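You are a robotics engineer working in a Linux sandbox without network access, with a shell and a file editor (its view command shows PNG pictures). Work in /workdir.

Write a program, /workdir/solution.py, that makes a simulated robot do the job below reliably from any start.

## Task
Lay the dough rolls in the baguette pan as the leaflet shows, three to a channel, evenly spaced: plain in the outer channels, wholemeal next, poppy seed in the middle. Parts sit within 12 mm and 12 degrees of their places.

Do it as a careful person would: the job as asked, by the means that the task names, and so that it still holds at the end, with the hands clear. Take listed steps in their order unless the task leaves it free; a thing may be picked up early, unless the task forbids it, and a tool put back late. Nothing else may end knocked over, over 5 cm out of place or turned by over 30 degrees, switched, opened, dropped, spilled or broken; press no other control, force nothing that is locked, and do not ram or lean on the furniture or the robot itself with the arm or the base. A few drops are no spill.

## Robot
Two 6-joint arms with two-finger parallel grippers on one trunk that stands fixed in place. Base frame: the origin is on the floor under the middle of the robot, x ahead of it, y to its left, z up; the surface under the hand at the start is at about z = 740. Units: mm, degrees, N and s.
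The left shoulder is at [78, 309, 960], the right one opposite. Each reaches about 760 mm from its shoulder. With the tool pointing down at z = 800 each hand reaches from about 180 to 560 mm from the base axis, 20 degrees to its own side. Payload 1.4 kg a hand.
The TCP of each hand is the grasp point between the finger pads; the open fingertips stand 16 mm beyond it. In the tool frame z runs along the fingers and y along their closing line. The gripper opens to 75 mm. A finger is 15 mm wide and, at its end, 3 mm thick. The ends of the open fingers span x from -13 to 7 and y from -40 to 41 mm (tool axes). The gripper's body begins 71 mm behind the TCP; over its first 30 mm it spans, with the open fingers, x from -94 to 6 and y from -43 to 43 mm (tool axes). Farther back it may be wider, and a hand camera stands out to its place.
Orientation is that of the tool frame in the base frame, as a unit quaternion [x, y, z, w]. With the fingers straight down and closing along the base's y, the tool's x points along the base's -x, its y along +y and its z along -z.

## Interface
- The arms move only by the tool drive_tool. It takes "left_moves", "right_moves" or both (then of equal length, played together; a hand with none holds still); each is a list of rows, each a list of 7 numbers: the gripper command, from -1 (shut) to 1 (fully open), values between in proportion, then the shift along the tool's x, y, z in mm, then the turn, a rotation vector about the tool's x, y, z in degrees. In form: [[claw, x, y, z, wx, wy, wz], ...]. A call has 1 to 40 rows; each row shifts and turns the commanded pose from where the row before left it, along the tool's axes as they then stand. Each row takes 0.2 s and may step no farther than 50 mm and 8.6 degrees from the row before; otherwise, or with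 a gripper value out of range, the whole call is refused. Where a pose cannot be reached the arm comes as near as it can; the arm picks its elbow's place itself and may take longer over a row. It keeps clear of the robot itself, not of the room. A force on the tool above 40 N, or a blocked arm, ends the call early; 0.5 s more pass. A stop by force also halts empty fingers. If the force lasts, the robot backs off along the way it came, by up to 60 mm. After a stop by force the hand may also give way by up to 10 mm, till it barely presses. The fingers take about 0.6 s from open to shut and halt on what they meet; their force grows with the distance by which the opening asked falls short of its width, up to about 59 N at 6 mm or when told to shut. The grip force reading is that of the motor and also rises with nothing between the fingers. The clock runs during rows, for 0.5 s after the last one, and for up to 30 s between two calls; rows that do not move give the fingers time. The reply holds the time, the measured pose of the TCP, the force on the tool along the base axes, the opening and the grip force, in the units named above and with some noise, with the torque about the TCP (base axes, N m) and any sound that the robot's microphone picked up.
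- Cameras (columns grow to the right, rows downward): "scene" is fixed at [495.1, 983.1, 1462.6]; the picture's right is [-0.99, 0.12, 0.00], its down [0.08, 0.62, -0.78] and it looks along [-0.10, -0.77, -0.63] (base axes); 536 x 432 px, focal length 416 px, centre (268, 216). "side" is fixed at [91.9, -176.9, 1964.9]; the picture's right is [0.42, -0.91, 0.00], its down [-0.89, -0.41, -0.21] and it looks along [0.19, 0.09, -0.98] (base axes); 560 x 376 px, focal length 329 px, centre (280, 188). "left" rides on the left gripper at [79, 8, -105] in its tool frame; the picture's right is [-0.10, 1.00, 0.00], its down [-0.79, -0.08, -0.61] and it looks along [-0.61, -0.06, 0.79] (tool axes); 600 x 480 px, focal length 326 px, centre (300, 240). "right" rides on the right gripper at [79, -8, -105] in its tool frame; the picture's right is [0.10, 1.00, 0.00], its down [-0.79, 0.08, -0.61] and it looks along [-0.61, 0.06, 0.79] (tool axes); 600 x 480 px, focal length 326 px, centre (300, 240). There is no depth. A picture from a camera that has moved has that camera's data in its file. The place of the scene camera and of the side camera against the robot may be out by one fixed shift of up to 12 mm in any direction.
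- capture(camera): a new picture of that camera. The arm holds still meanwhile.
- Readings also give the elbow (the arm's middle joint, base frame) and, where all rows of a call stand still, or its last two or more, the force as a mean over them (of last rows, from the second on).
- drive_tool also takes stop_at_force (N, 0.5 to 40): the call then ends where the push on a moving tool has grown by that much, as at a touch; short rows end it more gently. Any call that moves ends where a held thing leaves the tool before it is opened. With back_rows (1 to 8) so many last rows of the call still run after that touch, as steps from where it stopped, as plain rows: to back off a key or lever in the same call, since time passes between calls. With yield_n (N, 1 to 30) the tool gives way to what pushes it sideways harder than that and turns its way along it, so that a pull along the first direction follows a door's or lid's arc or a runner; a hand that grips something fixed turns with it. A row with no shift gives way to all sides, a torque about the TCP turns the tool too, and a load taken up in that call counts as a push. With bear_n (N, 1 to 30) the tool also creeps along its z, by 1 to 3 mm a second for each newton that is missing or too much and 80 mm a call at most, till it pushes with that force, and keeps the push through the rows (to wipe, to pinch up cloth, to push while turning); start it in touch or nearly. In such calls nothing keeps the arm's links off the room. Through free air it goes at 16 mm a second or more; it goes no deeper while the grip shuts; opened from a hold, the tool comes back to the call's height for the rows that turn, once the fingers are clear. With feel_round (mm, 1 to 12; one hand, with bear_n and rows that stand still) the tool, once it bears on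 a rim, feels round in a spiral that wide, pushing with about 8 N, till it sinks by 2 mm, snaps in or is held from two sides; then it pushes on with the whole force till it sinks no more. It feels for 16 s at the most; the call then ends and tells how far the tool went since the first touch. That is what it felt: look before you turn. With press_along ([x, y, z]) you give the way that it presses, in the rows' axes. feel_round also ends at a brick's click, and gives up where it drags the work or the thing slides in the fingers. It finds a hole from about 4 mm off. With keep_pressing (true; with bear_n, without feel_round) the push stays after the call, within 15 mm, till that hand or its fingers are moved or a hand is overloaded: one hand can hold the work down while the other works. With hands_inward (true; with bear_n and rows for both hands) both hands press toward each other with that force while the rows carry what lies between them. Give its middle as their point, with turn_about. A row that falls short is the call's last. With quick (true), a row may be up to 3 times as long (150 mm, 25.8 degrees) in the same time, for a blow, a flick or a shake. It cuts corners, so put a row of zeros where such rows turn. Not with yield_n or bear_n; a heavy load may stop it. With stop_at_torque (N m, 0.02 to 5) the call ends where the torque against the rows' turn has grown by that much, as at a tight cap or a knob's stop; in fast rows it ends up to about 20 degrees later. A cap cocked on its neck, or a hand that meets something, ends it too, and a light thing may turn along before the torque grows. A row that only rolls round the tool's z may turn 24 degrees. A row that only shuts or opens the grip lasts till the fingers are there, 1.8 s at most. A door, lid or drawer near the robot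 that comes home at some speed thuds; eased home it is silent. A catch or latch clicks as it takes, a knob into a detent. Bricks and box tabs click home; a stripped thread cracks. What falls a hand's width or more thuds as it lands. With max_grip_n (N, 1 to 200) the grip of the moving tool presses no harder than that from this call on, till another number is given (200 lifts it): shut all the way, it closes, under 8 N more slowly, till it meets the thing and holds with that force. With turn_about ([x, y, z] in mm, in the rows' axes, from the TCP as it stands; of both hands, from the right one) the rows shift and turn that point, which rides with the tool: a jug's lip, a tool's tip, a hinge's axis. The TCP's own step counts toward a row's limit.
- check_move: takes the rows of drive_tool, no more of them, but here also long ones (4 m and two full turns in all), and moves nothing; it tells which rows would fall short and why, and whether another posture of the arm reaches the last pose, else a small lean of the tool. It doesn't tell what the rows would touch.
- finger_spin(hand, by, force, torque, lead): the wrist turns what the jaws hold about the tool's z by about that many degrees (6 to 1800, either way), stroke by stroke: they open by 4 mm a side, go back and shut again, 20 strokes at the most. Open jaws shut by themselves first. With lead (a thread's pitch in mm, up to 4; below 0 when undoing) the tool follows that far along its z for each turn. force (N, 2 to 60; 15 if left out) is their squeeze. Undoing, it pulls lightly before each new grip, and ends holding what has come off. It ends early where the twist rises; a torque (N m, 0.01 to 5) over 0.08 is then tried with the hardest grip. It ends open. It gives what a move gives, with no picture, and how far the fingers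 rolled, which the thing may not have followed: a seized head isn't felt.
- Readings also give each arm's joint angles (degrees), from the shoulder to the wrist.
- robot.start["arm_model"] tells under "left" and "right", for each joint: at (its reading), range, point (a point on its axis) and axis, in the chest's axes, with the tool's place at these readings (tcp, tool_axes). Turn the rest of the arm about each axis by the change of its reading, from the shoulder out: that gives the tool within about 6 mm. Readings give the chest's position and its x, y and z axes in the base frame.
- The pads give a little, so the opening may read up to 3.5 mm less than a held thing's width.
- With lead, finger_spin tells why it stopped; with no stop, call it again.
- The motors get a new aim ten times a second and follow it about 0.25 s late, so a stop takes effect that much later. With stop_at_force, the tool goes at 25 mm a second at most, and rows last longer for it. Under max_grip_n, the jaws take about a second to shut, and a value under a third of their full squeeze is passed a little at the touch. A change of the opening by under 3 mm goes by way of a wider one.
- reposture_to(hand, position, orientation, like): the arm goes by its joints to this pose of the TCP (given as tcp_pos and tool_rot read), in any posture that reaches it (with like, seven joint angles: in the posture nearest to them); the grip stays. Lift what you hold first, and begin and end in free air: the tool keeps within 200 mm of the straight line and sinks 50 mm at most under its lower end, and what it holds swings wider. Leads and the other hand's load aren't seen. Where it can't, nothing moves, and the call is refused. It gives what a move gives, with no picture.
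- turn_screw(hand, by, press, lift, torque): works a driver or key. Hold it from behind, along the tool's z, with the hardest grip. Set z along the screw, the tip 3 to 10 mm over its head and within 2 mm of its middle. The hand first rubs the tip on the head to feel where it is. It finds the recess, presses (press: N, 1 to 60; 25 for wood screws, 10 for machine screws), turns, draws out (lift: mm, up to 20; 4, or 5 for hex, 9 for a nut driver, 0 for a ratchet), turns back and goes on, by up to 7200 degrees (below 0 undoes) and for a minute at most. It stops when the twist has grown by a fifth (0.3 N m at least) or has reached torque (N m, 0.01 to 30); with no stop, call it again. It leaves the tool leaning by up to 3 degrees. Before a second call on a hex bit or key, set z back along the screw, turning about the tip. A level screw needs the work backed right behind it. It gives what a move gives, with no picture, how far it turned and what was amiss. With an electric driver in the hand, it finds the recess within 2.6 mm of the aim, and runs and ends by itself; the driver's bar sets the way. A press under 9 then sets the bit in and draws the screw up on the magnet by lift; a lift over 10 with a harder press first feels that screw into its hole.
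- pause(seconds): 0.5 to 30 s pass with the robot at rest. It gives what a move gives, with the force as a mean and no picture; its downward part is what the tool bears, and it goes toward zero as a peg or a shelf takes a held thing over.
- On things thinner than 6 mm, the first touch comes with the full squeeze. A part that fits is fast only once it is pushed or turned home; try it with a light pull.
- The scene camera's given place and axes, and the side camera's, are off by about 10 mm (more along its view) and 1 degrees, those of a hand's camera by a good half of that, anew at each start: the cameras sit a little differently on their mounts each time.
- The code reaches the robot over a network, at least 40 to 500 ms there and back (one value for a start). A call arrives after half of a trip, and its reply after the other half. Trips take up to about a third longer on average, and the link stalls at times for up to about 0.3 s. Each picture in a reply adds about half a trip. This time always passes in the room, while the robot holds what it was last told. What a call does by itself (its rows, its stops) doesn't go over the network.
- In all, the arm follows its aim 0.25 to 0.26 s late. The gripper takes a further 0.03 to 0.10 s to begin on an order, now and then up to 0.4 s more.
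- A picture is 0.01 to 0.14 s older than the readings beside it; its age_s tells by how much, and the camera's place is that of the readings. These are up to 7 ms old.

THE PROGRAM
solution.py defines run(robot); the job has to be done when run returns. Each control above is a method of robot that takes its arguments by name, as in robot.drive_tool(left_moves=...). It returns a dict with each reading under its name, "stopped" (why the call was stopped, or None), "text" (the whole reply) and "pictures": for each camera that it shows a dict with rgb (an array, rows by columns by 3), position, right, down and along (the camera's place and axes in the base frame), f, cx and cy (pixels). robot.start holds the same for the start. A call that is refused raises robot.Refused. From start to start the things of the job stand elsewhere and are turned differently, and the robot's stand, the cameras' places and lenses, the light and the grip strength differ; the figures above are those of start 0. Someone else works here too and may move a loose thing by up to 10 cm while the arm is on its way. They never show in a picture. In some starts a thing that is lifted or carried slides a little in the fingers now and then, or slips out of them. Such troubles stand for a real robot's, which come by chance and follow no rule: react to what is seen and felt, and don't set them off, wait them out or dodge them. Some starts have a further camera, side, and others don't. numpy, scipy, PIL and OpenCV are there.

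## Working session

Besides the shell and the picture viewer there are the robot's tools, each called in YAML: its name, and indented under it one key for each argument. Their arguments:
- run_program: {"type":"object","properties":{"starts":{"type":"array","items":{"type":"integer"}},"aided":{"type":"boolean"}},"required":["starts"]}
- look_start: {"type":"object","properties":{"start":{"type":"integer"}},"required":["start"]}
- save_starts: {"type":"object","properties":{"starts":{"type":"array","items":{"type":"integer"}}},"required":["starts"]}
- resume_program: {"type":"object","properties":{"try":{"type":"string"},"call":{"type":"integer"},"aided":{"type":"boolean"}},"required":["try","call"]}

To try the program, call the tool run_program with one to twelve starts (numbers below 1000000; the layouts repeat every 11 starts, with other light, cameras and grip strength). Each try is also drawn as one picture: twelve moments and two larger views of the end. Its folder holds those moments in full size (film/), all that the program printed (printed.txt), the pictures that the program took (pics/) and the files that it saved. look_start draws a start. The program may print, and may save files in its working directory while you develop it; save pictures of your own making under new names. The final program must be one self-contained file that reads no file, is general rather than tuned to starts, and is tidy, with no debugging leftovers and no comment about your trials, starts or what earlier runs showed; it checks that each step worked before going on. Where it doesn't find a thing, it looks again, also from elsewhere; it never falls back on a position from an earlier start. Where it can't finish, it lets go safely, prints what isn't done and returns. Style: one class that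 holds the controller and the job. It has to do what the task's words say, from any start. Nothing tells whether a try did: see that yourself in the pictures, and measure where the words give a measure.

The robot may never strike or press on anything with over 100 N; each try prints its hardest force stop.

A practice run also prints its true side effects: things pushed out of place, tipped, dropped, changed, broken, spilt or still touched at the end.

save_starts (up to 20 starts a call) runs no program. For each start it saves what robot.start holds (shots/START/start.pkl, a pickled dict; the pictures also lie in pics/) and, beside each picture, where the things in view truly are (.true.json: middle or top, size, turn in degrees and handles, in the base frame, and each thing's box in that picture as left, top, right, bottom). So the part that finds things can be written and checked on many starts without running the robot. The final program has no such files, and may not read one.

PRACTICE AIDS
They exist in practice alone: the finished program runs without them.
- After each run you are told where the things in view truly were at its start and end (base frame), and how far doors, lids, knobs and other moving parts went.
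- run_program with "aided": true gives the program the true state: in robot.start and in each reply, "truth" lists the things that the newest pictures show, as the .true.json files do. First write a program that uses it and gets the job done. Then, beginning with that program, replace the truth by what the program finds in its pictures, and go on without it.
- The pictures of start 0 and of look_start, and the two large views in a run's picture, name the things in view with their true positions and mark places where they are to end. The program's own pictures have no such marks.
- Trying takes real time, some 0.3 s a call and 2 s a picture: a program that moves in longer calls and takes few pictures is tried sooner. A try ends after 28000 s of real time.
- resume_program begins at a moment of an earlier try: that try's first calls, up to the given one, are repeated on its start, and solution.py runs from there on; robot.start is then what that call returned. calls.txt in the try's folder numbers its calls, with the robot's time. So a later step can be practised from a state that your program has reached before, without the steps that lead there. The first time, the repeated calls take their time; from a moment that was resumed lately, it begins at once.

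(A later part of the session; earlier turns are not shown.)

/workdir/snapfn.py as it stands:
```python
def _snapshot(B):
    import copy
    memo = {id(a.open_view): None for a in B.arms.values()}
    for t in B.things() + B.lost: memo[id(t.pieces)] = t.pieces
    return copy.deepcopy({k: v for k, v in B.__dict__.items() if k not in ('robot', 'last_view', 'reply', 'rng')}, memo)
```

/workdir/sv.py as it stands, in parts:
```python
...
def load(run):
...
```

```bash
cd /workdir && sed -e 's/  */ /g' runs/035_start21/trace.txt | awk '{n=$2; sub("c","",n); if (n+0>=622 && n+0<=740) print}' | cut -c1-200; python3 - <<'E'
import pickle,numpy as np
L=pickle.load(open('runs/035_start21/log.pkl','rb')); last={}
for i,(n,k,r) in enumerate(L):
    for t in r.get('truth',[]):
        if 'roll' not in t['name']:
            key=(t['name'],t['centre'][1]>0); v=(t['centre'],t['yaw'])
            if key not in last or np.abs(np.array(v[0])-last[key][0]).max()>2: print(i,n,key,v); last[key]=v
E
```

```text
1160.4 c626 p172 ease True miss[-0.7 -0.7 -0.1] [ 431.9 -275.2 774.9] lean7 pitch-25 F[ 0.1 0.1 -3.1]
1160.4 c626 p172 seat0 T66 at [430.0, -251.0, 764.0] tool [ 431.9 -275.2 774.9] F[ 0.1 0.1 -3.1]
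1166.0 c627 p172 pressed T65 at [430.0, -250.0, 762.0] tool [ 431. -274.6 770.5] F[-4.1 0.8 1.2]
1166.0 c627 p172 seat1 T65 at [430.0, -250.0, 762.0] tool [ 431. -274.6 770.5] F[-4.1 0.8 1.2]
1167.5 c628 p172 gap 34 -> 33.7
1168.9 c629 p172 back T67 at [431.0, -251.0, 761.0] tool [ 430.6 -273.7 775.1] F[-1.4 1. -2.1]
1170.9 c631 p173 look r n15 [fi92 po56* wh98 pl93 wh40 pl67 po50 pa56] po[ 428. -246. 759.] y-91 p0 t0(0.99) |err[-3.3 5. -0.9] y1 T67
1170.9 c631 p173 STUDY po[762. 244. 757.] y159 p-6 t0(0.32) |err[-0.9 0. -0.4] y-0 T26 (0s)
1181.0 c634 p174 look l n15 [fi84 wh100* po65 pl100 pa14 bo100] wh[669. 421. 766.] y84 p0 t0(0.19) |err[-0.4 0. 0.5] y0 T1
1181.0 c634 p174 studied from 52 r298 found 0.65 share 1.00 -> 0:0.40 -28:0.09 -68:0.09 | err[-0.6 0.2 -0.6] y-0 T26
1181.0 c634 p174 PLAN left po[762. 244. 757.] y159 p-6 t0(0.40) |err[-0.6 0.2 -0.6] y-0 T26 -> tow try0 cost12.5 s57 lean12 pitch-41 depth4.0 gap49 slide0 elbow35 (1s)
1184.7 c636 p175 look l n15 [fi87 wh91 po80* pa24 bo88] po[762. 244. 757.] y159 p-6 t0(0.47) |err[-0.6 0.3 -0.7] y-0 T26
1186.9 c638 p176 look l n15 [fi87 wh95 po43* pa43 bo76] po[761. 246. 756.] y160 p-9 t0(0.26) |err[-1.8 2.2 -1. ] y1 T26
1201.3 c644 p176 ease True miss[-2.3 0.9 -6.8] [706.5 264.3 766. ] lean12 pitch-37 F[ 0.7 0. -1.1]
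1204.0 c645 p176 gap 0 -> 25.1
1204.0 c645 p176 pick True gap 25.1
1209.6 c647 p176 back T39 at [685.0, 246.0, 760.0] tool [620.9 276.2 770.8] F[ 1.6 -1. -2.5]
1211.6 c649 p177 look l n15 [fi91 wh15? po43* pl68 pa100 bo0] po[675. 248. 759.] y162 p-6 t0(0.24) |err[-7.8 5.6 2.6] y0 T46
1211.6 c649 p177 STUDY wh[669. 421. 766.] y84 p0 t0(0.19) |err[50.7 -3.8 0.6] y2 T3 (0s)
1215.2 c651 p178 forget wh[669. 421. 766.] y84 p0 t-0(0.19) |err[50.7 -3.8 0.6] y2 T3
1215.2 c651 p178 look l n16 [fi87 wh29? po42 bo0] wh[616. 428. 767.] y82 p-0 t0(0.15) |err[-2.4 3. 1.8] y0 T3
1215.2 c651 p178 STUDY po[675. 248. 759.] y162 p-6 t0(0.13) |err[-7.6 5.6 2.6] y0 T46 (0s)
1219.3 c653 p179 look l n16 [fi84 wh50 po57* pl100 pl100 pa92 bo0] po[681. 246. 756.] y163 p-5 t-64(0.45) |err[-1.7 3.6 -0.4] y1 T46
1219.3 c653 p179 studied from 44 r254 found 0.57 share 1.00 -> -64:0.48 -40:0.41 0:0.02 | err[-1.7 3.6 -0.4] y1 T46
1219.3 c653 p179 PLAN left po[681. 246. 756.] y163 p-5 t-64(0.45) |err[-1.7 3.6 -0.4] y1 T46 -> board try1 cost26.5 s-4 lean16 pitch-33 depth4.0 gap55 slide0 elbow36 (1s)
1222.6 c655 p180 look l n16 [fi88 pl97 po100* wh96 pa70 bo0] po[681. 245. 756.] y163 p-5 t-64(0.45) |err[-1.7 3.2 -0.9] y1 T46
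1224.7 c657 p181 look l n16 [fi88 po100* pl90 wh100 pa61 bo0] po[681. 245. 756.] y162 p-5 t-64(0.46) |err[-1.7 3.1 -1.1] y0 T46
1230.6 c661 p181 ease True miss[-0.3 -0.3 0.5] [684.9 240.9 764.7] lean16 pitch-33 F[-7. 1.4 0.9]
1232.9 c662 p181 gap 0 -> 33.2
1232.9 c662 p181 pick True gap 33.2
1235.1 c664 p182 look l n16 [fi84 po86* pl92 wh70 pa100 bo0] po[637. 250. 810.] y161 p2 t-65(0.46) |err[-0.9 1.8 -1.1] y1 T48
1241.6 c667 p183 forget pl[241. 423. 764.] y79 p-0 t-0(0.21) |err[ 49.8 -22.5 -0.9] y2 T1
1241.6 c667 p183 forget pl[440. 369. 765.] y90 p-0 t0(0.99) |err[ 52.8 -13.8 0.2] y2 T3
1241.6 c667 p183 look l n14 [fi60 po100* pl13? pl16? wh50 bo22] po[327. 344. 792.] y-91 p0 t-21(0.46) |err[-3.3 2. -0.7] y1 T4
1249.9 c671 p184 look l n14 [fi78 po92* po67 wh0 wh93 pl100 pl100 pa80 bo0] po[387. 383. 798.] y179 p0 t-20(0.46) |err[-0.2 -0.6 0.7] y-1 T2
1254.1 c673 p184 ease False miss[17.2 4.5 18.6] [428.5 373.7 792.7] lean-29 pitch-32 F[-1. 2.5 10. ]
1258.5 c676 p185 look l n14 [fi67 po21* po62 wh0 wh88 pl92 pl100 pa81 bo0] po[391. 380. 801.] y-179 p4 t-19(0.46) |err[-0.8 -0.8 -0.1] y17 T26
1263.2 c678 p185 ease False miss[36.2 -8.5 30.9] [447.1 359.1 804.2] lean-22 pitch-36 F[ 1.1 -3.3 11.5]
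1268.8 c682 p186 look l n14 [fi76 po20* po83 wh11 wh93 pl100 pa97 bo0] po[391. 377. 800.] y179 p-2 t-28(0.46) |err[-3.6 -1.2 -0.9] y7 T21
1273.3 c684 p186 ease False miss[15. -9.7 18.5] [426. 358.2 792.5] lean-23 pitch-34 F[-0.9 -2.6 9.8]
1277.4 c687 p187 look l n15 [fi70 po28* po45 wh10 wh94 pl100 pa91 bo0] po[395. 377. 800.] y178 p-3 t-27(0.46) |err[2.8 0.8 0.6] y7 T22
1281.8 c689 p187 ease False miss[14.4 5. 26.2] [425.3 372.9 800.2] lean-22 pitch-34 F[-7.2 2.2 19.4]
1283.3 c690 p187 back T35 at [439.0, 358.0, 790.0] tool [429.1 370.6 803.4] F[-0.3 -1.1 -1.6]
1285.5 c692 p188 forget po[429. 372. 791.] y177 p-16 t0(0.46) |err[-12.7 -7.3 25.5] y-37 T143
1285.5 c692 p188 look l n14 [fi93 po27? pl11?* po62 wh52? wh94 pl92 wh40 pa100 bo0] pl[411. 381. 765.] y38 p-1 t0(0.97) |err[-31.2 1.6 -0. ] y4 T143
1285.5 c692 p188 seek
1291.0 c694 p189 forget pl[411. 381. 765.] y38 p-1 t-0(0.97) |err[-31.1 1.6 -0. ] y4 T143
1291.0 c694 p189 look l n16 [fi73 pl14? po62 wh80 wh100 pl44 wh96 pa68 bo2] po[442. 319. 766.] y15 p0 t0(0.25) |err[-1.1 2. -1.3] y-0 T66
1291.0 c694 p189 seek
1297.1 c696 p190 look l n17 [fi93 wh11 pl100* po67 wh62 pl90 wh61 pa100 bo0] pl[442. 379. 765.] y34 p-0 t0(0.97) |err[-0.2 0.4 -0.3] y-0 T143
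1297.1 c696 p190 seek
1303.3 c698 p191 look l n17 [fi93 po21? wh64 pl100* po65 wh92 pa92 bo0] pl[442. 379. 765.] y34 p-0 t0(0.97) |err[-0.1 0.5 -0.5] y-0 T143
1303.3 c698 p191 seek
1307.5 c700 p192 look l n17 [fi89 wh12? po31? pl100* po100 wh94 po42 wh100 wh69 pa95 bo0] pl[442. 380. 765.] y34 p-0 t0(0.97) |err[-0.2 0.5 -0.5] y-0 T143
1307.5 c700 p192 STUDY wh[591. 423. 787.] y79 p1 t64(0.43) |err[-27.2 -2.9 21.8] y-3 T3 (0s)
1315.6 c702 p193 forget wh[591. 424. 787.] y78 p2 t64(0.43) |err[-27.4 -2.4 22.1] y-4 T3
1315.6 c702 p193 look l n16 [fi84 wh5? wh92* po38? pl98 po91 wh86 pa100 bo0] wh[616. 430. 767.] y82 p2 t0(0.18) |err[-1.9 4.3 1.3] y0 T3
1315.6 c702 p193 STUDY po[467. 252. 784.] y-0 p2 t0(0.10) |err[ 23.7 -64.8 16.5] y-15 T66 (0s)
1319.7 c704 p194 forget po[467. 252. 783.] y-0 p2 t-0(0.10) |err[ 23.7 -65.1 16.2] y-15 T66
1319.7 c704 p194 look l n15 [fi82 po11? po100 wh89* po73 pl92 wh94 pa96] wh[507. 136. 759.] y90 p-2 t-0(0.97) |err[-0.3 0.4 -0.7] y2 T3
1319.7 c704 p194 STUDY po[442. 319. 766.] y15 p-0 t60(0.52) |err[-0.9 2. -1. ] y-0 T66 (0s)
1324.1 c706 p195 look l n15 [fi84 pl97 po94* po80 wh91 wh90 pl82 wh80 pl100 pa75 bo0] po[442. 319. 767.] y15 p0 t76(0.82) |err[-0.7 2.2 -0.5] y-0 T66
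1324.1 c706 p195 studied from -37 r178 found 0.94 share 1.00 -> 76:0.88 52:0.12 | err[-0.7 2.2 -0.5] y-0 T66
1324.1 c706 p195 STUDY po[442. 319. 767.] y15 p0 t76(0.82) |err[-0.7 2.2 -0.5] y-0 T66 (0s)
1327.4 c708 p196 look l n15 [fi84 pl73 po97* po57 wh96 pl58 wh100 pl86 pa100 bo0] po[442. 319. 767.] y15 p0 t76(0.76) |err[-0.7 2.1 -0.6] y-0 T66
1327.4 c708 p196 studied from -25 r168 found 0.97 share 1.00 -> 76:0.91 60:0.09 | err[-0.7 2.1 -0.6] y-0 T66
1327.4 c708 p196 STUDY po[442. 319. 767.] y15 p0 t76(0.76) |err[-0.7 2.1 -0.6] y-0 T66 (0s)
1331.3 c710 p197 look l n15 [fi89 pl94 po73* po48 wh92 pl44 wh83 pl80 pa75 bo0] po[442. 319. 767.] y15 p-0 t76(0.69) |err[-0.5 1.8 -0.8] y-0 T66
1331.3 c710 p197 studied from -32 r184 found 0.73 share 1.00 -> 76:0.70 56:0.27 | err[-0.5 1.8 -0.8] y-0 T66
1331.3 c710 p197 STUDY po[442. 319. 767.] y15 p-0 t76(0.69) |err[-0.5 1.8 -0.8] y-0 T66 (0s)
1335.6 c712 p198 look l n15 [fi86 pl100 po75* po33 wh83 pl40 pa100 bo0] po[442. 319. 767.] y14 p0 t56(0.73) |err[-0.6 2.3 0. ] y-1 T66
1335.6 c712 p198 studied from -14 r216 found 0.75 share 1.00 -> 56:0.91 72:0.08 | err[-0.6 2.3 0. ] y-1 T66
1335.6 c712 p198 STUDY po[442. 319. 767.] y14 p0 t56(0.73) |err[-0.6 2.3 0. ] y-1 T66 (0s)
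1340.0 c714 p199 forget pl[441. 379. 764.] y34 p-0 t0(0.98) |err[-0.6 0.4 -1.1] y-0 T143
1340.0 c714 p199 look l n14 [fi80 pl41? po77* wh46? po44 wh100 pl80 wh58 pl100 pa100 bo0] po[442. 319. 767.] y14 p0 t68(0.98) |err[-0.8 2.2 -0.4] y-1 T66
1340.0 c714 p199 studied from -43 r183 found 0.77 share 1.00 -> 68:0.99 | err[-0.8 2.2 -0.4] y-1 T66
1340.0 c714 p199 STUDY wh[616. 430. 766.] y82 p2 t0(0.18) |err[-1.9 4.2 1.1] y0 T3 (0s)
1344.0 c716 p200 look l n14 [fi84 wh98* po80 wh80 bo0] wh[616. 430. 766.] y82 p1 t0(0.18) |err[-1.8 3.9 1. ] y0 T3
1344.0 c716 p200 studied from -22 r239 found 0.98 share 1.00 -> 144:0.40 0:0.19 -152:0.10 | err[-1.8 3.9 1. ] y0 T3
1344.0 c716 p200 PLAN left po[442. 319. 767.] y14 p0 t68(0.98) |err[-0.8 2.2 -0.3] y-1 T66 -> board try2 cost11.7 s-0 lean28 pitch0 depth4.0 gap55 slide2 elbow70 (0s)
1348.7 c718 p201 look l n14 [fi94 po55 po100* wh80 pl50 wh60 pa41 bo0] po[442. 319. 767.] y15 p0 t68(0.98) |err[-1. 2.2 -0.4] y-0 T66
1351.8 c720 p202 look l n14 [fi91 po100* po17 wh94 wh40 pa0 bo0] po[442. 319. 767.] y15 p0 t68(0.98) |err[-1. 2.2 -0.3] y-0 T66
1359.7 c725 p202 ease True miss[-0.4 -2.4 2.4] [443. 311.3 779.9] lean27 pitch1 F[ 1.1 -5.7 7.7]
1362.3 c726 p202 gap 0 -> 32.4
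1362.3 c726 p202 pick True gap 32.4
1364.4 c728 p203 look l n15 [fi78 po100* po27 wh82 pl85 pa100 bo0] po[451. 297. 821.] y15 p1 t68(0.98) |err[-0.3 1. -0.7] y-0 T66
1370.7 c731 p204 look l n15 [fi81 po94* pl44 po60 wh67 pa100 bo0] po[287. 377. 797.] y60 p-0 t13(0.98) |err[ 1.3 0.4 -0.7] y-0 T11
1380.3 c737 p204 ease True miss[ 1.1 -1.3 1.9] [314.4 366.3 777.3] lean-37 pitch4 F[-5.4 0.6 11.3]
1381.5 c738 p204 back T4 at [322.0, 362.0, 768.0] tool [317.1 365. 780.8] F[ 0.5 0. -1.5]
1383.3 c740 p205 look l n15 [fi91 po100* pl63 po83 wh100 wh85 pl100 pa61 bo0] po[322. 363. 765.] y60 p-0 t0(0.75) |err[1.3 0.8 0.1] y0 T1
1383.3 c740 p205 STUDY po[322. 363. 765.] y60 p-0 t0(0.75) |err[1.3 0.8 0.1] y0 T1 (0s)
0 start ('five channel baguette pan', False) ([430.0, -55.0, 757.0], -90.0)
```

```bash
cd /workdir && cat src/c2.py
```

```text
    # ---- Measuring outlines in a hand camera's picture.

    def view_from(self, hand, picture):
        arm, view = self.arms[hand], view_of(picture)
        view.hand, view.joints, view.gap = hand, read_joints(hand, self.reply), self.reply[hand + "_finger_gap"]
        view.blocks, view.measured = list(arm.blocks), []
        view.fingers, view.finger_pieces = arm.fingers, finger_pieces(view.gap)
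        view.hand_mask = np.zeros(view.rgb.shape[:2], np.uint8)
        cover(view, np.linalg.inv(arm.mount), [gripper_body(view.gap), *view.finger_pieces], view.hand_mask)
        grey = np.median(view.rgb[view.hand_mask > 0], axis=0) + 15
        view.rgb, view.grey = view.rgb * np.clip(grey.mean() / grey, 0.88, 1.12).astype(np.float32), grey.mean()
        view.hand_mask = cv2.dilate(view.hand_mask, np.ones((15, 15)))
        view.free = cv2.distanceTransform(np.pad(1 - view.hand_mask, 1), cv2.DIST_L2, 3)[1:-1, 1:-1]
        self.last_view = view
        return view

    def things(self):
        return [thing for thing in (self.pan, *self.boards.values(), *self.rolls) if thing]

    def lying(self, but=None):
        return without(self.rolls, [but] + [arm.held for arm in self.arms.values()])

    def sight(self, view, wanted):
        """For the things wanted, the visible stretches of their outlines and how they move with the estimate."""
        arm = self.arms[view.hand]
        errors = self.mean[view.blocks] + NUDGES
        from_tool = np.linalg.inv(arm.mount @ pose_from(errors[:, MOUNT]))
        from_room = from_tool @ np.linalg.inv(true_tool(view.hand, view.joints, errors))
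        view.eye = np.linalg.inv(from_room[0])
        hidden = np.zeros(view.rgb.shape[:2], np.uint8)
        cover(view, from_tool[0], [gripper_body(view.gap)], hidden)
        layers = {"fingers": 0, "platform": 2e3, "pan": 3e3, "board": 4e3}
        platform = SimpleNamespace(kind="platform", block=0)

        def distance(thing):
            middle = self.mean[thing.block, :3]
            return layers.get(thing.kind, 1 if thing is arm.held else
                              np.linalg.norm(middle - view.eye[:3, 3]) - 3 * np.clip(middle[Z] - TABLE - 27, 0, 25))

        things = sorted([view.fingers, platform, *without(self.things(), wanted), *without(wanted, [view.fingers])],
                        key=distance)
        sights, last = [], max(map(distance, wanted))
        for thing in things:
            if distance(thing) > last or thing.kind in KINDS and distance(thing) > 650:
                continue
            if thing is platform:
                cover(view, from_room[0], [grid(PLATFORM[:, X], span(PLATFORM[1, Y]), PLATFORM[:, Z])], hidden)
                continue
            columns, poses = np.add.outer(6 * np.array(view.blocks), np.arange(6)).ravel(), from_tool
            pieces = view.finger_pieces if thing is view.fingers else thing.pieces
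            if thing is not view.fingers:
                own = pose_from(self.mean[thing.block] + NUDGES[:7, 0])
                frames = from_tool if thing is arm.held else from_room
                poses = np.r_[frames @ own[0], frames[0] @ own[1:]]
                columns = np.r_[columns, 6 * thing.block + np.arange(6)]
            if without([thing], wanted):
                cover(view, poses[0], pieces, hidden)
                continue
            points, pixels, normals, free = outline(view, poses[0], pieces, hidden, 2.0 + (thing.kind in layers))
            free &= np.linalg.norm(carry(poses[0], points), axis=1) < (700 if thing.kind in layers else 560)
            if thing.kind in KINDS and thing is not arm.held and self.pan:
                to_pan = np.linalg.inv(self.pose_of(self.pan))
                free &= ~behind_pan(carry(to_pan @ own[0], points), (to_pan @ view.eye)[:3, 3])
                free &= ~behind_leaflet(self.leaflet, carry(own[0], points), view.eye[:3, 3])
            if free.sum() < 4:
                continue
            across = (project(view, carry(poses, points[free])) * normals[free, 2]).sum(-1)
            effects = np.zeros((free.sum(), self.mean.size))
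            effects[:, columns] = (across[1:] - across[0]).T / 1e-4
            sights.append(SimpleNamespace(thing=thing, points=points[free], pixels=pixels[free], normals=normals[free],
                                          effects=effects, share=free.mean(), range=np.linalg.norm(poses[0, :3, 3])))
        return sights

    def align(self, view, things, searches=()):
        """Updates the estimate by the outlines of things, after a wide search for each group in `searches`."""
        prior, root = self.mean.copy(), np.linalg.cholesky(self.cov)
        error, known = np.zeros(len(root)), np.eye(len(root))
        for group in searches:
            sights = self.sight(view, group) if group else []
            if not sights:
                continue
            doubt = np.linalg.inv(np.linalg.cholesky(known)).T
            effects = np.concatenate([s.effects for s in sights]) @ root
            reach = int(np.clip(3.5 * np.sqrt(((effects @ doubt) ** 2).sum(1).mean()), 6, 70))
            scores = np.concatenate([edge_scores(view, s.thing.kind, s.pixels, s.normals, reach) for s in sights])
            error += doubt @ likeliest_shift(scores, effects @ doubt, self.rng)
            known += effects.T @ effects / len(effects) / 2.0 ** 2
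            self.mean = prior + (root @ error).reshape(-1, 6)
        for spread in (4.0, 2.5, 2.0, 1.5) if searches else (2.5, 2.0, 1.5):
            sights = self.sight(view, things) if things else []
            if not sights:
                self.mean = prior
                return []
            for s in sights:
                scores = edge_scores(view, s.thing.kind, s.pixels, s.normals, int(2 * spread) + 4)
                s.misses, s.strengths = nearest_edges(scores, spread)
            effects = np.concatenate([s.effects for s in sights]) @ root
            misses = np.concatenate([s.misses for s in sights])
            trust = np.concatenate([np.clip(s.strengths - 0.3, 0, 1) / EDGE_NOISE[s.thing.kind] ** 2 for s in sights])
            aims, left = misses + effects @ error, misses
            for _ in range(3):
                weights = trust / (1 + (left / (spread / 2)) ** 2) ** 2
                known = np.eye(len(root)) + effects.T @ (effects * weights[:, None])
                error = np.linalg.solve(known, effects.T @ (weights * aims))
                left = aims - effects @ error
            self.mean = prior + (root @ error).reshape(-1, 6)
        self.cov = root @ np.linalg.solve(known, root.T)
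        self.cov = (self.cov + self.cov.T) / 2
        for s, part in zip(sights, np.split(left, np.cumsum([len(s.misses) for s in sights]))):
            s.misses = part
            s.found = (np.abs(part) < max(1.5, 300 / s.range)) & (s.strengths > 0.45)
        return sights

    def measure(self, view, but=None):
        """Aligns all that a view has not been used for yet, and checks that the rolls are where they were."""
        things = without([view.fingers, *self.things()], [*view.measured, but])
        alone = [thing for thing in things if thing is view.fingers or thing is self.arms[view.hand].held]
        searches = [] if view.measured else [[thing] for thing in alone] + [without(things, alone)]
        sights = self.align(view, things, searches)
        view.measured += things
        for sight in sights:
            if not without([sight.thing], self.lying()) and len(sight.found) >= 18 and sight.range < 450:
                self.review(view, sight)
        return sights

    def fit_roll(self, view, roll, may_turn=True):
        """Fits a roll to a view; if its outline is only partly found, also as slim as it looks lying on its side."""
        start, fits = (self.mean, self.cov), []
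        _, y, z, _ = np.linalg.inv(self.level_pose(roll)) @ view.eye[:, 3]
        for tilt, handicap in ((self.mean[roll.block, TILT], 0), (np.arctan2(-y, z) + np.pi / 2, 0.08)):
            self.mean, self.cov = (values.copy() for values in start)
            self.mean[roll.block, TILT] = tilt
            self.shift_onto_edges([view], roll, spreads([5, 5, 2.5], [4, 3.5, 0]), 20)
            sight = next(iter(self.align(view, [roll])), None)
            fits.append((sight.found.mean() - handicap if sight else 0, sight, self.mean, self.cov))
            if not (may_turn and 0.4 < fits[-1][0] < 0.85):
                break
        _, sight, self.mean, self.cov = max(fits, key=lambda fit: fit[0])
        return sight

    def review(self, view, sight):
        """Fits a roll anew if its outline was not found; doubts it if that fails, and drops it in a good view.

        Outlines show less well in the pan, so a roll that was laid there is given up less soon."""
        roll, found = sight.thing, sight.found.mean()
        upright = roll.belief is not None and self.ready(roll)
        laid = upright and self.in_pan(roll)
        if found < 0.75:
            mean, cov = self.mean.copy(), self.cov.copy()
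            self.loosen(roll, spreads([8, 8, 3], [5, 4, 0]))
            anew = self.fit_roll(view, roll, may_turn=not laid)
            if anew and anew.share > 0.55 and anew.found.mean() > max(0.8, found + 0.2):
                found = anew.found.mean()
                _, across, _, turn, _, _ = step_between(pose_from(mean[roll.block]), self.pose_of(roll))
                if roll.belief is not None and (abs(turn) > 10 or abs(across) > 3 and not laid):
                    roll.belief = np.maximum(roll.belief, roll.belief.max() - 3)
            else:
                self.mean, self.cov = mean, cov
        absent = found < 0.3 or kind_seen(view, self.pose_of(roll), KIND_MARGIN) not in (None, roll.kind)
        roll.doubted = absent or found < (0.4 if roll.kind == "poppy" else 0.55)
        good_view = sight.share > 0.75 and sight.range < 330
        roll.strikes = (roll.strikes + good_view) * roll.doubted
        if good_view and roll.strikes >= (3 if laid and not absent else 1):
            self.lose(roll, self.mean[roll.block, :3].copy(), upright)

    def drop_doubles(self):
        """Drops a roll that has turned out to be in the very place of one that was known before."""
        rolls = self.lying()
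        for index, roll in enumerate(rolls):
            if any(roll_gap(self.pose_of(roll), self.pose_of(other)) < -20 for other in rolls[:index]):
                self.lose(roll, self.mean[roll.block, :3].copy(), False)

    def lose(self, roll, point, upright):
        """Drops a roll that is not where it was thought to be, to be looked for round a point."""
        roll.last_at, roll.last_yaw, roll.was_upright = point, self.mean[roll.block, YAW], upright
        self.forget(roll)
        if self.pan and roll.belief is not None:
            self.lost.append(roll)
            self.suspect(point)

    def suspect(self, point):
        """Notes that a missing roll may well lie near a point."""
        distances = np.linalg.norm((self.spots() - point)[:, :2], axis=1)
        self.unseen = np.maximum(self.unseen, 0.1) + 5 * np.exp(-0.5 * (distances / 90) ** 2)

    def recognise(self, roll):
        """Takes a newly found roll for the nearest one of its kind that was lost."""
        def distance(old):
            return np.linalg.norm(old.last_at - self.mean[roll.block, :3]) if old.kind == roll.kind else np.inf

        old = min(self.lost, key=distance, default=None)
        if old and distance(old) < 140:
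            self.lost = without(self.lost, [old])
            roll.tries, roll.looks, roll.was_upright = old.tries, old.looks * (distance(old) < 25), old.was_upright
            roll.restings, roll.slips = old.restings, old.slips
            turn = wrapped(self.mean[roll.block, YAW] - old.last_yaw)
            if distance(old) < 7 and abs(wrapped(turn, np.pi)) < 6 * DEG:
                roll.old_belief = np.roll(old.belief[::-1], 1) if abs(turn) > np.pi / 2 else old.belief

    def discover(self, view):
        """Adds the rolls that a view shows and that are not known yet; a dropped one may lie on top of others."""
        def apart(poses, roll):
            return poses[shared_length(poses, self.pose_of(roll)) < (0.4 if piled else 0.05)]

        piled = any(old.tries for old in self.lost) or self.searches > MOST_SEARCHES / 3
        guesses, heights = roll_guesses(view)[:5000], self.pan and self.heights(self.lying() if piled else ())
        for roll in self.lying():
            guesses = apart(guesses, roll)
        for _ in range(12):
            if not len(guesses):
                break
            guess, kind = guesses[0], kind_seen(view, guesses[0])
            guesses = guesses[np.abs(guesses - guess)[:, :2].dot([60, 0, 0, 1]).max(1) > 9]
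            if kind is None:
                continue
            values = values_of(guess)
            if self.pan:
                z, values[PITCH], _ = resting(heights, *values[[X, Y, YAW]])
                ray = view.eye[:3, 3] - values[:3]
                values[:3] += ray * (z - values[Z]) / ray[Z]
            roll = self.new_thing(kind, values, spreads([50, 50, 6], [20, 5, 0.01]),
                                  tries=0, slips=0, restings=0, looks=0, strikes=0,
                                  belief=None, old_belief=None, doubted=False, was_upright=False)
            state = self.mean.copy(), self.cov.copy()
            sight = self.fit_roll(view, roll)
            if sight and whole_outline(sight) and kind_seen(view, self.pose_of(roll)) == kind and all(
                    roll_gap(self.pose_of(roll), self.pose_of(other)) > -9 for other in self.lying()):
                roll.doubted = sight.found.mean() < 0.85 or not kind_seen(view, self.pose_of(roll), KIND_MARGIN)
                self.recognise(roll)
                self.rolls.append(roll)
                view.measured.append(roll)
                guesses = apart(guesses, roll)
            else:
                self.mean, self.cov = state
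                self.forget(roll)

    def in_pan(self, roll):
        return over_pan((np.linalg.inv(self.pose_of(self.pan)) @ self.pose_of(roll))[:3, 3])

    def rest_of(self, roll):
        return resting(self.heights(self.lying(but=roll)), *self.mean[roll.block, [X, Y, YAW]])

    def judge_tilts(self, view, undisturbed=False):
        """Lets new rolls rest on what is under them, and weighs how each roll in a view is turned about its axis."""
        for roll in self.lying():
            if roll.belief is None:
                z, pitch, even = self.rest_of(roll)
                laid = even and (roll.was_upright or undisturbed and z > TABLE + ROLL_FLAT + 3)
                roll.belief = tilt_prior(0, DEG, 0.03 if laid else 0.75 if even else 0.9)
                if roll.old_belief is not None:
                    roll.belief = np.log(0.7 * chances(roll.old_belief) + 0.3 * chances(roll.belief))
                self.observe(self.entries(roll.block, [Z, PITCH]), [z + (not laid), pitch],
                             [0.6, 0.6 * DEG] if laid else [1.3, 2 * DEG] if even else [3, 4 * DEG])
        on_flat = [roll for roll in self.lying() if not self.in_pan(roll)]
        for s in self.sight(view, on_flat) if on_flat else []:
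            if s.share > 0.5 and s.range < 400 and not s.thing.doubted:
                s.thing.belief = (np.maximum(s.thing.belief, s.thing.belief.max() - 9)
                                  + tilt_evidence(view, s, self.mean[s.thing.block, YAW:]))
        for roll in self.lying():
            if roll.tries >= RIGHTING_TRIES:
                roll.belief = tilt_prior(0, DEG, 0.01)
            self.mean[roll.block, TILT] = TILTS[roll.belief.argmax()]

    def shift_onto_edges(self, views, thing, spread, reach):
        """Moves one thing, by about this spread, to where its outline best fits these views.

        Returns how distinct the edges there are that fix its distance from the robot."""
        sights = [(view, s) for view in views for s in self.sight(view, [thing])]
        if not sights:
            return 0.0
        scores = np.concatenate([edge_scores(view, thing.kind, s.pixels, s.normals, reach) for view, s in sights])
        effects = np.concatenate([s.effects[:, 6 * thing.block:][:, :6] for _, s in sights])
        step = spread * likeliest_shift(scores, effects * spread, self.rng)
        self.mean[thing.block] += step
        nearness = np.exp(-0.5 * ((np.arange(-reach, reach + 1) - (effects @ step)[:, None]) / 3) ** 2)
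        telling = effects[:, X] ** 2 / ((effects[:, :2] ** 2).sum(1) + 1e-9) + 1e-6
        return np.average((scores * nearness).max(1), weights=telling)

    def find_outline(self, views, thing):
        """Finds the pan or a board near where it is thought to be, trying several distances from the robot."""
        start, fits = self.mean[thing.block].copy(), []
        self.shift_onto_edges(views, thing, spreads([25, 25, 0], [3, 0, 0]), 70)
        rough = self.mean[thing.block].copy()
        for x in start[X] + span(42, 7):
            self.mean[thing.block] = np.r_[x, rough[1:]]
            self.shift_onto_edges(views, thing, spreads([6, 6, 0], [0.8, 0, 0]), 18)
            fit = self.shift_onto_edges(views, thing, spreads([2.5, 2.5, 0], [0.3, 0, 0]), 10)
            fits.append((fit, self.mean[thing.block].copy()))
        self.set_block(thing.block, max(fits, key=lambda option: option[0])[1], spreads([5, 5, 0.1], [1, 0.01, 0.01]))

    def map_table(self, views):
        """Builds the picture of the table anew from views of both hands; False if they do not agree on the pan."""
        for thing in self.things():
            self.forget(thing)
        self.pan, self.boards = None, {}
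        for view in views:
            view.blocks[DRIFT] = self.new_block(np.zeros(6), ARM_SPREADS[DRIFT])
        pans = [self.map_side([view for view in views if view.hand == hand]) for hand in SIDES]
        agreed = all(pans) and np.abs(step_between(*map(self.pose_of, pans))).max() < 45
        if agreed:
            left, right = (self.entries(pan.block, [X, Y, YAW]) for pan in pans)
            self.observe(left - right, 0, [0.3, 0.3, 0.03 * DEG])
            self.leaflet = self.pose_of(self.pan) @ shift(LEAFLET_FOOT)
            self.forget(pans[0])
            for roll in self.rolls:
                roll.doubted |= self.in_pan(roll)
            for view in views:
                self.judge_tilts(view, undisturbed=True)
        else:
            self.pan = None
        self.free_blocks += [view.blocks[DRIFT] for view in views]
        return agreed

    def map_side(self, views):
        """Finds the rolls, the board and the pan in one hand's views; returns the pan, or None."""
        self.pan, hand = None, views[0].hand
        self.find_mount(views)
        for view in views:
            self.measure(view)
            self.discover(view)
        place = find_pan(views)
        if place is None:
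            return None
        self.pan = self.new_thing("pan", values_of(shift(-10) @ place), 1)
        self.find_outline(views, self.pan)
        beside = self.pose_of(self.pan) @ shift(*np.array(BOARD_BESIDE_PAN) * [1, SIDES[hand]])
        self.boards[hand] = self.new_thing("board", values_of(beside), 1)
        self.find_outline(views, self.boards[hand])
        self.leaflet = self.pose_of(self.pan) @ shift(LEAFLET_FOOT)
        for view in views:
            self.measure(view)
        self.start_over(views)
        return self.pan

    def find_mount(self, views):
        """Finds how a hand's camera sits on its mount, from where the fingers show in all its views."""
        fingers = views[0].fingers
        self.mean[fingers.block] = 0
        for scale, reach in ((1.0, 40), (0.4, 14), (0.15, 6)):
            self.shift_onto_edges(views, fingers, ARM_SPREADS[MOUNT] * scale, reach)
        self.set_block(fingers.block, self.mean[fingers.block], spreads(1.3, 0.5))

    def start_over(self, views):
        """Aligns one hand's views once more, so that a wrong first match in one of them does not stay.

        The pan comes last and is found in all views at once, as a single one may take other lines for its rim."""
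        hand = views[0].hand
        for view in views:
            view.measured = []
            for part in (OFFSET, FLEX, DRIFT, FOOT):
                self.set_block(view.blocks[part], self.mean[view.blocks[part]] * (part != DRIFT), ARM_SPREADS[part])
        self.trust_readings(hand)
        board = self.boards[hand].block
        self.set_block(board, self.mean[board], spreads([12, 12, 0.1], [2, 0.01, 0.01]))
        for roll in self.rolls:
            if self.nearer_hand(self.pose_of(roll)) == hand:
                x, y, _, yaw, _, _ = self.mean[roll.block]
                z, pitch, _ = resting(self.heights(), x, y, yaw)
                self.set_block(roll.block, [x, y, z, yaw, pitch, 0], spreads([10, 10, 3], [3, 4, 0.01]))
        for view in views:
            self.measure(view, but=self.pan)
        self.find_outline(views, self.pan)
        for view in views:
            self.measure(view)
```

```bash
cd /workdir && cat src/c4.py
```

```text
    # ---- Looking.

    def snap(self, hand):
        return self.view_from(hand, self.robot.capture(camera=hand)["pictures"][hand])

    def survey(self):
        """Looks over the table with both hands and maps it; once more, from farther round, if that fails."""
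        for turn in (0, -18, 18):
            views = []
            for hand in SIDES:
                for swing, *rest, gap in STATIONS:
                    self.arms[hand].gap = gap
                    self.travel(hand, inverse(hand, station(hand, swing + turn, *rest)))
                    views.append(self.snap(hand))
            if self.map_table(views):
                self.unseen = np.where(np.abs(SPOTS[:, Y]) > PAN_HALF[Y] - 40, 1.0, 0.2)
                for view in views:
                    self.tick_off(view)
                return True
        return False

    def look(self, hand, search=False):
        """Takes a picture and brings everything in line with it; rolls that have moved are looked for anew."""
        view, known = self.snap(hand), len(self.rolls)
        self.drift(hand, view.joints)
        view.sights = self.measure(view)
        self.drop_doubles()
        if search or len(self.rolls) < known or not self.all_known():
            self.discover(view)
            self.tick_off(view)
        self.judge_tilts(view)
        return view

    def spots(self):
        return carry(self.pose_of(self.pan), SPOTS)

    def sight_quality(self, view, eyes, points, radius, steep=(0.4, 0.85)):
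        """How good a sight, from 0 to 1, a camera like this view's has from these poses of a ball round each point."""
        seen = carry(np.linalg.inv(eyes), points)
        ranges, above = np.linalg.norm(seen, axis=-1), eyes[..., None, Z, 3] - points[:, Z]
        clear = (sample(view.free, project(view, seen)) * ranges / view.focal > radius) & (seen[..., Z] > 60)
        clear &= ~behind_leaflet(self.leaflet, points, eyes[..., :3, 3])
        return clear * ramp(ranges, 500, 300) * ramp(above / ranges, *steep)

    def tick_off(self, view):
        self.unseen *= 1 - 0.85 * self.sight_quality(view, view.eye, self.spots(), 70)

    def look_from_best(self, merit_of, hands=SIDES, search=False):
        """Looks from the posture whose camera pose has the highest merit; False if none has any."""
        heights, options = self.obstacles(self.lying(), 15), []
        for hand in hands:
            arm, now = self.arms[hand], read_joints(hand, self.reply)
            joints = postures(self.rng)
            merits = merit_of(arm.open_view, self.tool(hand, joints) @ arm.mount)
            merits = merits / (1 + 0.1 * np.abs(joints - now).max(1))
            order = np.argsort(-merits)[:300]
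            order = order[self.room(hand, joints[order], gripper_points(75), heights) > 22]
            options += [(merits[i], hand, joints[i]) for i in order[:1] if merits[i] > 0]
        if options:
            _, hand, joints = max(options, key=lambda option: option[0])
            self.arms[hand].gap = 75.0
            self.travel(hand, joints)
            self.look(hand, search)
        return bool(options)

    def all_known(self):
        return all(sum(roll.kind == kind for roll in self.rolls) >= len(PLACES_ALONG) * RECIPE.count(kind)
                   for kind in KINDS)

    def seek_rolls(self):
        """Looks where a roll is likeliest to have been overlooked."""
        weights = np.sqrt(self.unseen)
        drawn = self.rng.choice(len(SPOTS), 220, p=weights / weights.sum())
        points, weights = self.spots()[drawn], weights[drawn]
        self.look_from_best(lambda view, eyes: self.sight_quality(view, eyes, points, 70) @ weights, search=True)

    def study(self, roll):
        """Looks closely at a roll: from above if it is in doubt, else from where its likely tilts differ most."""
        pose, telling = self.level_pose(roll), telling_sides(roll.belief)
        spine = carry(pose, grid(span(72, 5), [0], [0]))

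        def merit_of(view, eyes):
            x, y, z = carry(np.linalg.inv(pose), eyes[:, :3, 3]).T
            nearness = 1 / np.maximum(x ** 2 + y ** 2 + z ** 2, 170 ** 2)
            if roll.doubted:
                return self.sight_quality(view, eyes, spine, 22).min(-1) * z * nearness
            seen = self.sight_quality(view, eyes, spine, 22, steep=(0.25, 0.3)).min(-1) > 0.5
            return seen * np.interp(np.arctan2(-y, z), TILTS, telling) * np.hypot(y, z) * nearness

        roll.looks += 1
        self.look_from_best(merit_of, [self.nearer_hand(pose)])

    def nearer_hand(self, *poses):
        return "left" if sum(pose[Y, 3] for pose in poses) > 0 else "right"
```

```bash
cd /workdir && python3 - <<'E'
import pickle,numpy as np
L=pickle.load(open('runs/035_start21/log.pkl','rb'))
for i in range(636,650):
    n,k,r=L[i]
    T=[(t['name'][:2],t['centre'],t['yaw'],t['tilt']) for t in r.get('truth',[]) if 'roll' in t['name'] and t['centre'][0]>600 and t['centre'][1]>150]
    print(i,n,r.get('left_tcp_pos'),r.get('left_force'),r.get('left_finger_gap'),T)
E
grep -n "BOARD\|FINGERTIP\|STEADY_ELBOW\|JOINT_LOW" src/geo.py src/shapes.py | head -20; ls runs/035_start21/pics | sed -n 174,180p; cat crop.py
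```

```text
636 capture None None None [('wh', [669.0, 421.0, 767.0], -96.0, 1), ('wh', [767.0, 439.0, 756.0], 100.0, 31), ('po', [763.0, 244.0, 759.0], 159.0, 26)]
637 drive_tool [691.5, 268.9, 781.2] [-7.8, 0.7, -0.1] 49.6 [('wh', [669.0, 421.0, 767.0], -96.0, 1), ('wh', [767.0, 439.0, 756.0], 100.0, 31), ('po', [763.0, 244.0, 759.0], 159.0, 26)]
638 capture None None None [('wh', [669.0, 421.0, 767.0], -96.0, 1), ('wh', [767.0, 439.0, 756.0], 100.0, 31), ('po', [763.0, 244.0, 759.0], 159.0, 26)]
639 drive_tool [695.5, 265.1, 793.0] [-7.4, 0.8, 1.0] 49.6 [('wh', [669.0, 421.0, 767.0], -96.0, 1), ('wh', [767.0, 439.0, 756.0], 100.0, 31), ('po', [763.0, 244.0, 759.0], 159.0, 26)]
640 drive_tool [709.9, 263.7, 778.7] [-7.0, 0.8, 1.4] 49.6 [('wh', [669.0, 421.0, 767.0], -96.0, 1), ('wh', [767.0, 439.0, 756.0], 100.0, 31), ('po', [763.0, 244.0, 759.0], 159.0, 26)]
641 drive_tool [714.7, 261.0, 768.4] [0.1, -0.4, 1.4] 49.6 [('wh', [669.0, 421.0, 767.0], -96.0, 1), ('wh', [767.0, 439.0, 756.0], 100.0, 31), ('po', [763.0, 244.0, 759.0], 159.0, 26)]
642 drive_tool [711.2, 261.0, 763.3] [-1.9, 0.4, 1.1] 49.6 [('wh', [669.0, 421.0, 767.0], -96.0, 1), ('wh', [767.0, 439.0, 756.0], 100.0, 31), ('po', [763.0, 244.0, 759.0], 159.0, 26)]
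643 drive_tool [711.3, 260.5, 762.2] [-0.8, 0.2, 1.8] 49.6 [('wh', [669.0, 421.0, 767.0], -96.0, 1), ('wh', [767.0, 439.0, 756.0], 100.0, 31), ('po', [763.0, 244.0, 759.0], 159.0, 26)]
644 drive_tool [709.2, 262.1, 759.5] [0.7, 0.0, -1.1] 49.6 [('wh', [669.0, 421.0, 767.0], -96.0, 1), ('wh', [767.0, 439.0, 756.0], 100.0, 31), ('po', [763.0, 244.0, 759.0], 159.0, 26)]
645 drive_tool [706.1, 263.3, 758.6] [3.9, 0.3, -0.9] 25.1 [('wh', [669.0, 421.0, 767.0], -96.0, 1), ('wh', [767.0, 439.0, 756.0], 100.0, 31), ('po', [762.0, 240.0, 758.0], 160.0, 34)]
646 drive_tool [625.8, 270.4, 761.2] [3.1, -0.4, -2.9] 25.1 [('wh', [618.0, 425.0, 767.0], -98.0, 3), ('wh', [767.0, 439.0, 756.0], 100.0, 31), ('po', [685.0, 246.0, 760.0], 160.0, 35)]
647 drive_tool [625.7, 273.6, 764.7] [1.6, -1.0, -2.5] 33.8 [('wh', [618.0, 425.0, 767.0], -98.0, 3), ('wh', [767.0, 439.0, 756.0], 100.0, 31), ('po', [685.0, 246.0, 760.0], 160.0, 39)]
648 drive_tool [580.2, 278.9, 821.6] [3.9, -0.2, -1.5] 33.8 [('wh', [618.0, 425.0, 767.0], -98.0, 3), ('wh', [767.0, 439.0, 756.0], 100.0, 31), ('po', [683.0, 242.0, 758.0], 162.0, 46)]
649 capture None None None [('wh', [618.0, 425.0, 767.0], -98.0, 3), ('wh', [767.0, 439.0, 756.0], 100.0, 31), ('po', [683.0, 242.0, 758.0], 162.0, 46)]
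src/geo.py:17:JOINT_LOW = np.array([-140, -80, 21, -84, -80, -110]) * DEG
src/geo.py:19:ELBOW, STEADY_ELBOW = 2, 33 * DEG
src/geo.py:98:    return np.nan_to_num(np.minimum(joints - JOINT_LOW, JOINT_HIGH - joints).min(-1), nan=-1.0)
src/shapes.py:11:BOARD_HALF, BOARD_TOP, BOARD_BESIDE_PAN = (237.5, 94.0), 12.0, (45.0, 440.0)
src/shapes.py:19:FINGERTIP = FINGER[0, 0]
src/shapes.py:86:        return [grid(span(BOARD_HALF[X]), span(BOARD_HALF[Y]), [0, BOARD_TOP])]
365_right.png
367_right.json
367_right.png
369_right.json
369_right.png
371_right.json
371_right.png
"""crop.py RUN x y CALL... : crops round the true roll nearest x,y"""
exec(open('off.py').read())
from replay import files
def crops(run,x,y,calls):
    run='runs/'+run; L=pickle.load(open(run+'/log.pkl','rb')); F=files(run); out=[]
    for c in calls:
        n,k,r=L[c]; assert n=='capture',(c,n); p=dict(r['pictures'][k['camera']],rgb=cv2.imread(F[c])[...,::-1].copy()); v=view_of(p)
        t=min((t for t in r['truth'] if 'roll' in t['name']),key=lambda t:np.hypot(t['centre'][0]-x,t['centre'][1]-y))
        P=project(v,carry(np.linalg.inv(v.eye)@shift(*t['centre'])@spin(Z,t['yaw']*DEG),grid([-95,95],[-25,25],[0]))); (l,tp),(rr,b)=P.min(0),P.max(0); cx,cy=(l+rr)/2,(tp+b)/2; h=max(rr-l,b-tp)*.6+5
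        M=np.array([[250/h,0,250-cx*250/h],[0,250/h,250-cy*250/h]]); im=cv2.warpAffine(p['rgb'][...,::-1],M,(500,500),flags=cv2.INTER_CUBIC)
        cv2.putText(im,f"c{c} T{t['tilt']}",(5,20),0,.7,(0,0,255),2); out.append(im)
    return out
if __name__=='__main__':
    out=[]
    for a in ' '.join(sys.argv[1:]).split(','):
        a=a.split(); out+=crops(a[0],float(a[1]),float(a[2]),map(int,a[3:]))
    out+=[out[0]*0]*(-len(out)%4); cv2.imwrite('crop.png',np.vstack([np.hstack(out[i:i+4]) for i in range(0,len(out),4)]))
```

```bash
cd /workdir && cat > mv.py <<'E'
import pickle,numpy as np,glob,os
for run in sorted(glob.glob('runs/0[23]*')):
    if not os.path.exists(run+'/log.pkl'): continue
    try: L=pickle.load(open(run+'/log.pkl','rb'))
    except Exception as e: continue
    prev=None; tcp={}; out=[]
    for i,e in enumerate(L):
        r=e[2]
        for h in ('left','right'):
            if r.get(h+'_tcp_pos') is not None: tcp[h]=np.array(r[h+'_tcp_pos'])
        T=r.get('truth')
        if not T: continue
        if prev and e[0]!='capture' and len(prev)==len(T):
            for a,b in zip(prev,T):
                d=np.linalg.norm(np.array(a['centre'])-b['centre'])
                if a['name']==b['name'] and d>12 and min(np.linalg.norm(p-c['centre']) for p in list(tcp.values())+list(ptcp.values()) for c in (a,b))>95: out.append((i,a['name'][:5],a['centre'],b['centre'],a['yaw'],b['yaw']))
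        prev=T; ptcp=dict(tcp)
    if out: print(run,len(L),out[:4])
E
python3 mv.py | cut -c1-420
```

```text
runs/023_start3 493 [(34, 'five ', [345.0, 45.0, 757.0], [358.0, 45.0, 757.0], -90.0, -90.0)]
runs/025_start17 493 [(295, 'plain', [473.0, -472.0, 767.0], [459.0, -470.0, 767.0], -89.0, -88.0)]
runs/029_start23 688 [(217, 'whole', [394.0, 553.0, 767.0], [448.0, 540.0, 767.0], -94.0, -85.0)]
runs/032_start6 602 [(399, 'plain', [274.0, -474.0, 767.0], [253.0, -477.0, 767.0], -87.0, -85.0)]
runs/033_start4 484 [(233, 'whole', [358.0, 477.0, 768.0], [337.0, 475.0, 768.0], -85.0, -87.0)]
runs/035_start21 931 [(646, 'plain', [241.0, 423.0, 767.0], [191.0, 445.0, 767.0], 79.0, 77.0), (646, 'plain', [440.0, 369.0, 767.0], [387.0, 383.0, 767.0], -90.0, -92.0), (646, 'whole', [669.0, 421.0, 767.0], [618.0, 425.0, 767.0], -96.0, -98.0)]
```

```bash
cd /workdir && for r in runs/03[2-5]*; do python3 - $r <<'E'
import sys,re,os
f=sys.argv[1]+'/trace.txt'
if os.path.exists(f):
    T=[l for l in open(f) if ' look ' in l]
    b=[(int(re.search(r'bo(\d+)',l).group(1)),l) for l in T if re.search(r'bo(\d+)',l)]
    p=[(int(re.search(r'pa(\d+)',l).group(1)),l) for l in T if re.search(r'pa(\d+)',l)]
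    print(sys.argv[1],len(b),'bo<15:',[re.search(r'c\d+',l).group(0) for v,l in b if v<15][:12],'pa<15:',len(p),[re.search(r'c\d+',l).group(0) for v,l in p if v<15][:12])
E
done; cat replay.py; cat snap.py | head -30
```

```text
runs/032_start1 106 bo<15: ['c365'] pa<15: 69 ['c216', 'c376', 'c437', 'c444']
runs/032_start10 190 bo<15: ['c420', 'c453', 'c487', 'c523', 'c528', 'c642', 'c655', 'c657', 'c671', 'c673', 'c675', 'c683'] pa<15: 124 ['c323', 'c353', 'c360']
runs/032_start6 131 bo<15: ['c276', 'c328', 'c400', 'c411', 'c413', 'c415', 'c419', 'c421', 'c423', 'c434', 'c494', 'c501'] pa<15: 89 ['c39', 'c230', 'c232', 'c350', 'c374', 'c388', 'c400', 'c544', 'c578']
runs/032_start8 136 bo<15: ['c49', 'c51', 'c72', 'c74', 'c80', 'c228', 'c252', 'c258', 'c262', 'c266', 'c276', 'c460'] pa<15: 88 ['c186', 'c483', 'c612']
runs/033_start0 132 bo<15: ['c128', 'c287', 'c295', 'c319', 'c323', 'c337', 'c421', 'c431', 'c457', 'c492', 'c561', 'c592'] pa<15: 117 ['c172', 'c182', 'c195', 'c353', 'c367', 'c385', 'c389', 'c391', 'c393', 'c397', 'c399', 'c405']
runs/033_start2 99 bo<15: ['c254', 'c340'] pa<15: 59 ['c231']
runs/033_start3 0 bo<15: [] pa<15: 1 []
runs/033_start4 96 bo<15: ['c144', 'c354', 'c358'] pa<15: 70 ['c86', 'c131', 'c208', 'c366', 'c395', 'c463']
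runs/033_start7 200 bo<15: ['c104', 'c133', 'c411', 'c413', 'c593', 'c648', 'c673', 'c697', 'c722', 'c731'] pa<15: 147 ['c37', 'c39', 'c44', 'c396', 'c598']
runs/034_start14 5 bo<15: [] pa<15: 5 []
runs/034_start25 5 bo<15: [] pa<15: 5 []
runs/034_start3 5 bo<15: [] pa<15: 5 []
runs/034_start36 5 bo<15: [] pa<15: 5 []
runs/035_start14 172 bo<15: ['c103', 'c171', 'c194', 'c239', 'c241', 'c268', 'c277', 'c296', 'c322', 'c414', 'c500', 'c524'] pa<15: 144 ['c400', 'c532', 'c558']
runs/035_start21 231 bo<15: ['c519', 'c547', 'c577', 'c649', 'c651', 'c653', 'c655', 'c657', 'c664', 'c671', 'c676', 'c682'] pa<15: 148 ['c110', 'c158', 'c380', 'c421', 'c427', 'c429', 'c437', 'c440', 'c475', 'c484', 'c575', 'c634']
runs/035_start5 156 bo<15: ['c95', 'c159', 'c177', 'c186', 'c195', 'c203', 'c461', 'c479', 'c497'] pa<15: 100 ['c151', 'c642', 'c649']
runs/035_start7 162 bo<15: ['c51', 'c116', 'c242', 'c329', 'c439', 'c471', 'c485', 'c585'] pa<15: 109 ['c60', 'c325', 'c329', 'c521', 'c574', 'c630', 'c689', 'c699']
runs/035_start9 123 bo<15: ['c39', 'c44', 'c131', 'c133', 'c139', 'c155', 'c198', 'c238', 'c269', 'c306', 'c308', 'c316'] pa<15: 95 ['c351', 'c373', 'c377', 'c383']
import os,pickle,sys
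os.environ['OMP_NUM_THREADS']=os.environ['OPENBLAS_NUM_THREADS']='1'
import cv2
def files(run):
    import glob
    L=pickle.load(open(run+'/log.pkl','rb')); F=sorted((f for f in glob.glob(run+'/pics/*.png') if '/000_' not in f),key=lambda f:int(f.split('/')[-1].split('_')[0]))
    return dict(zip([i for i,l in enumerate(L) if l[0]=='capture'],F))
class Done(BaseException): pass
class Replay:
    replay=True
    class Refused(Exception): pass
    def __init__(s,run,upto=None):
        s.L=pickle.load(open(run+'/log.pkl','rb')); s.start=s.L[0][2]; s.i=0; s.files=files(run); s.upto=upto or len(s.L)-1
    def __getattr__(s,name):
        def call(**kw):
            if s.i>=s.upto: raise Done()
            s.i+=1; n,k,r=s.L[s.i]
            if n!=name: print('diverged at',s.i); raise Done()
            if 'refused' in r: raise s.Refused(r['refused'])
            for c,p in r.get('pictures',{}).items(): p['rgb']=cv2.imread(s.files[s.i])[...,::-1].copy()
            return r
        return call
def replay(run,upto=None,code=None):
    """Replays a run up to a call with its own code; returns the namespace."""
    G={}; src=open(code or run+'/solution.py').read()
    exec(compile(src,'sol','exec'),G); G['Baker'].run=lambda B:(B.survey() and (B.make_room(),B.fill_pan()))
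    try: G['run'](Replay(run,upto))
    except Done: pass
    return G
from replay import *
exec(open('snapfn.py').read())
run='runs/'+sys.argv[1]; G={}; exec(compile(open(run+'/solution.py').read(),'sol','exec'),G); look=G['Baker'].look; S={}
def spy(B,hand,search=False):
    S[len(B.robot.log)]=(_snapshot(B),search); return look(B,hand,search)
G['Baker'].look=spy; G['Baker'].run=lambda B:(B.survey() and (B.make_room(),B.fill_pan()))
try: G['run'](Replay(run))
except Done: pass
pickle.dump(S,open(run+'/snaps.pkl','wb')); print(run,len(S))
```

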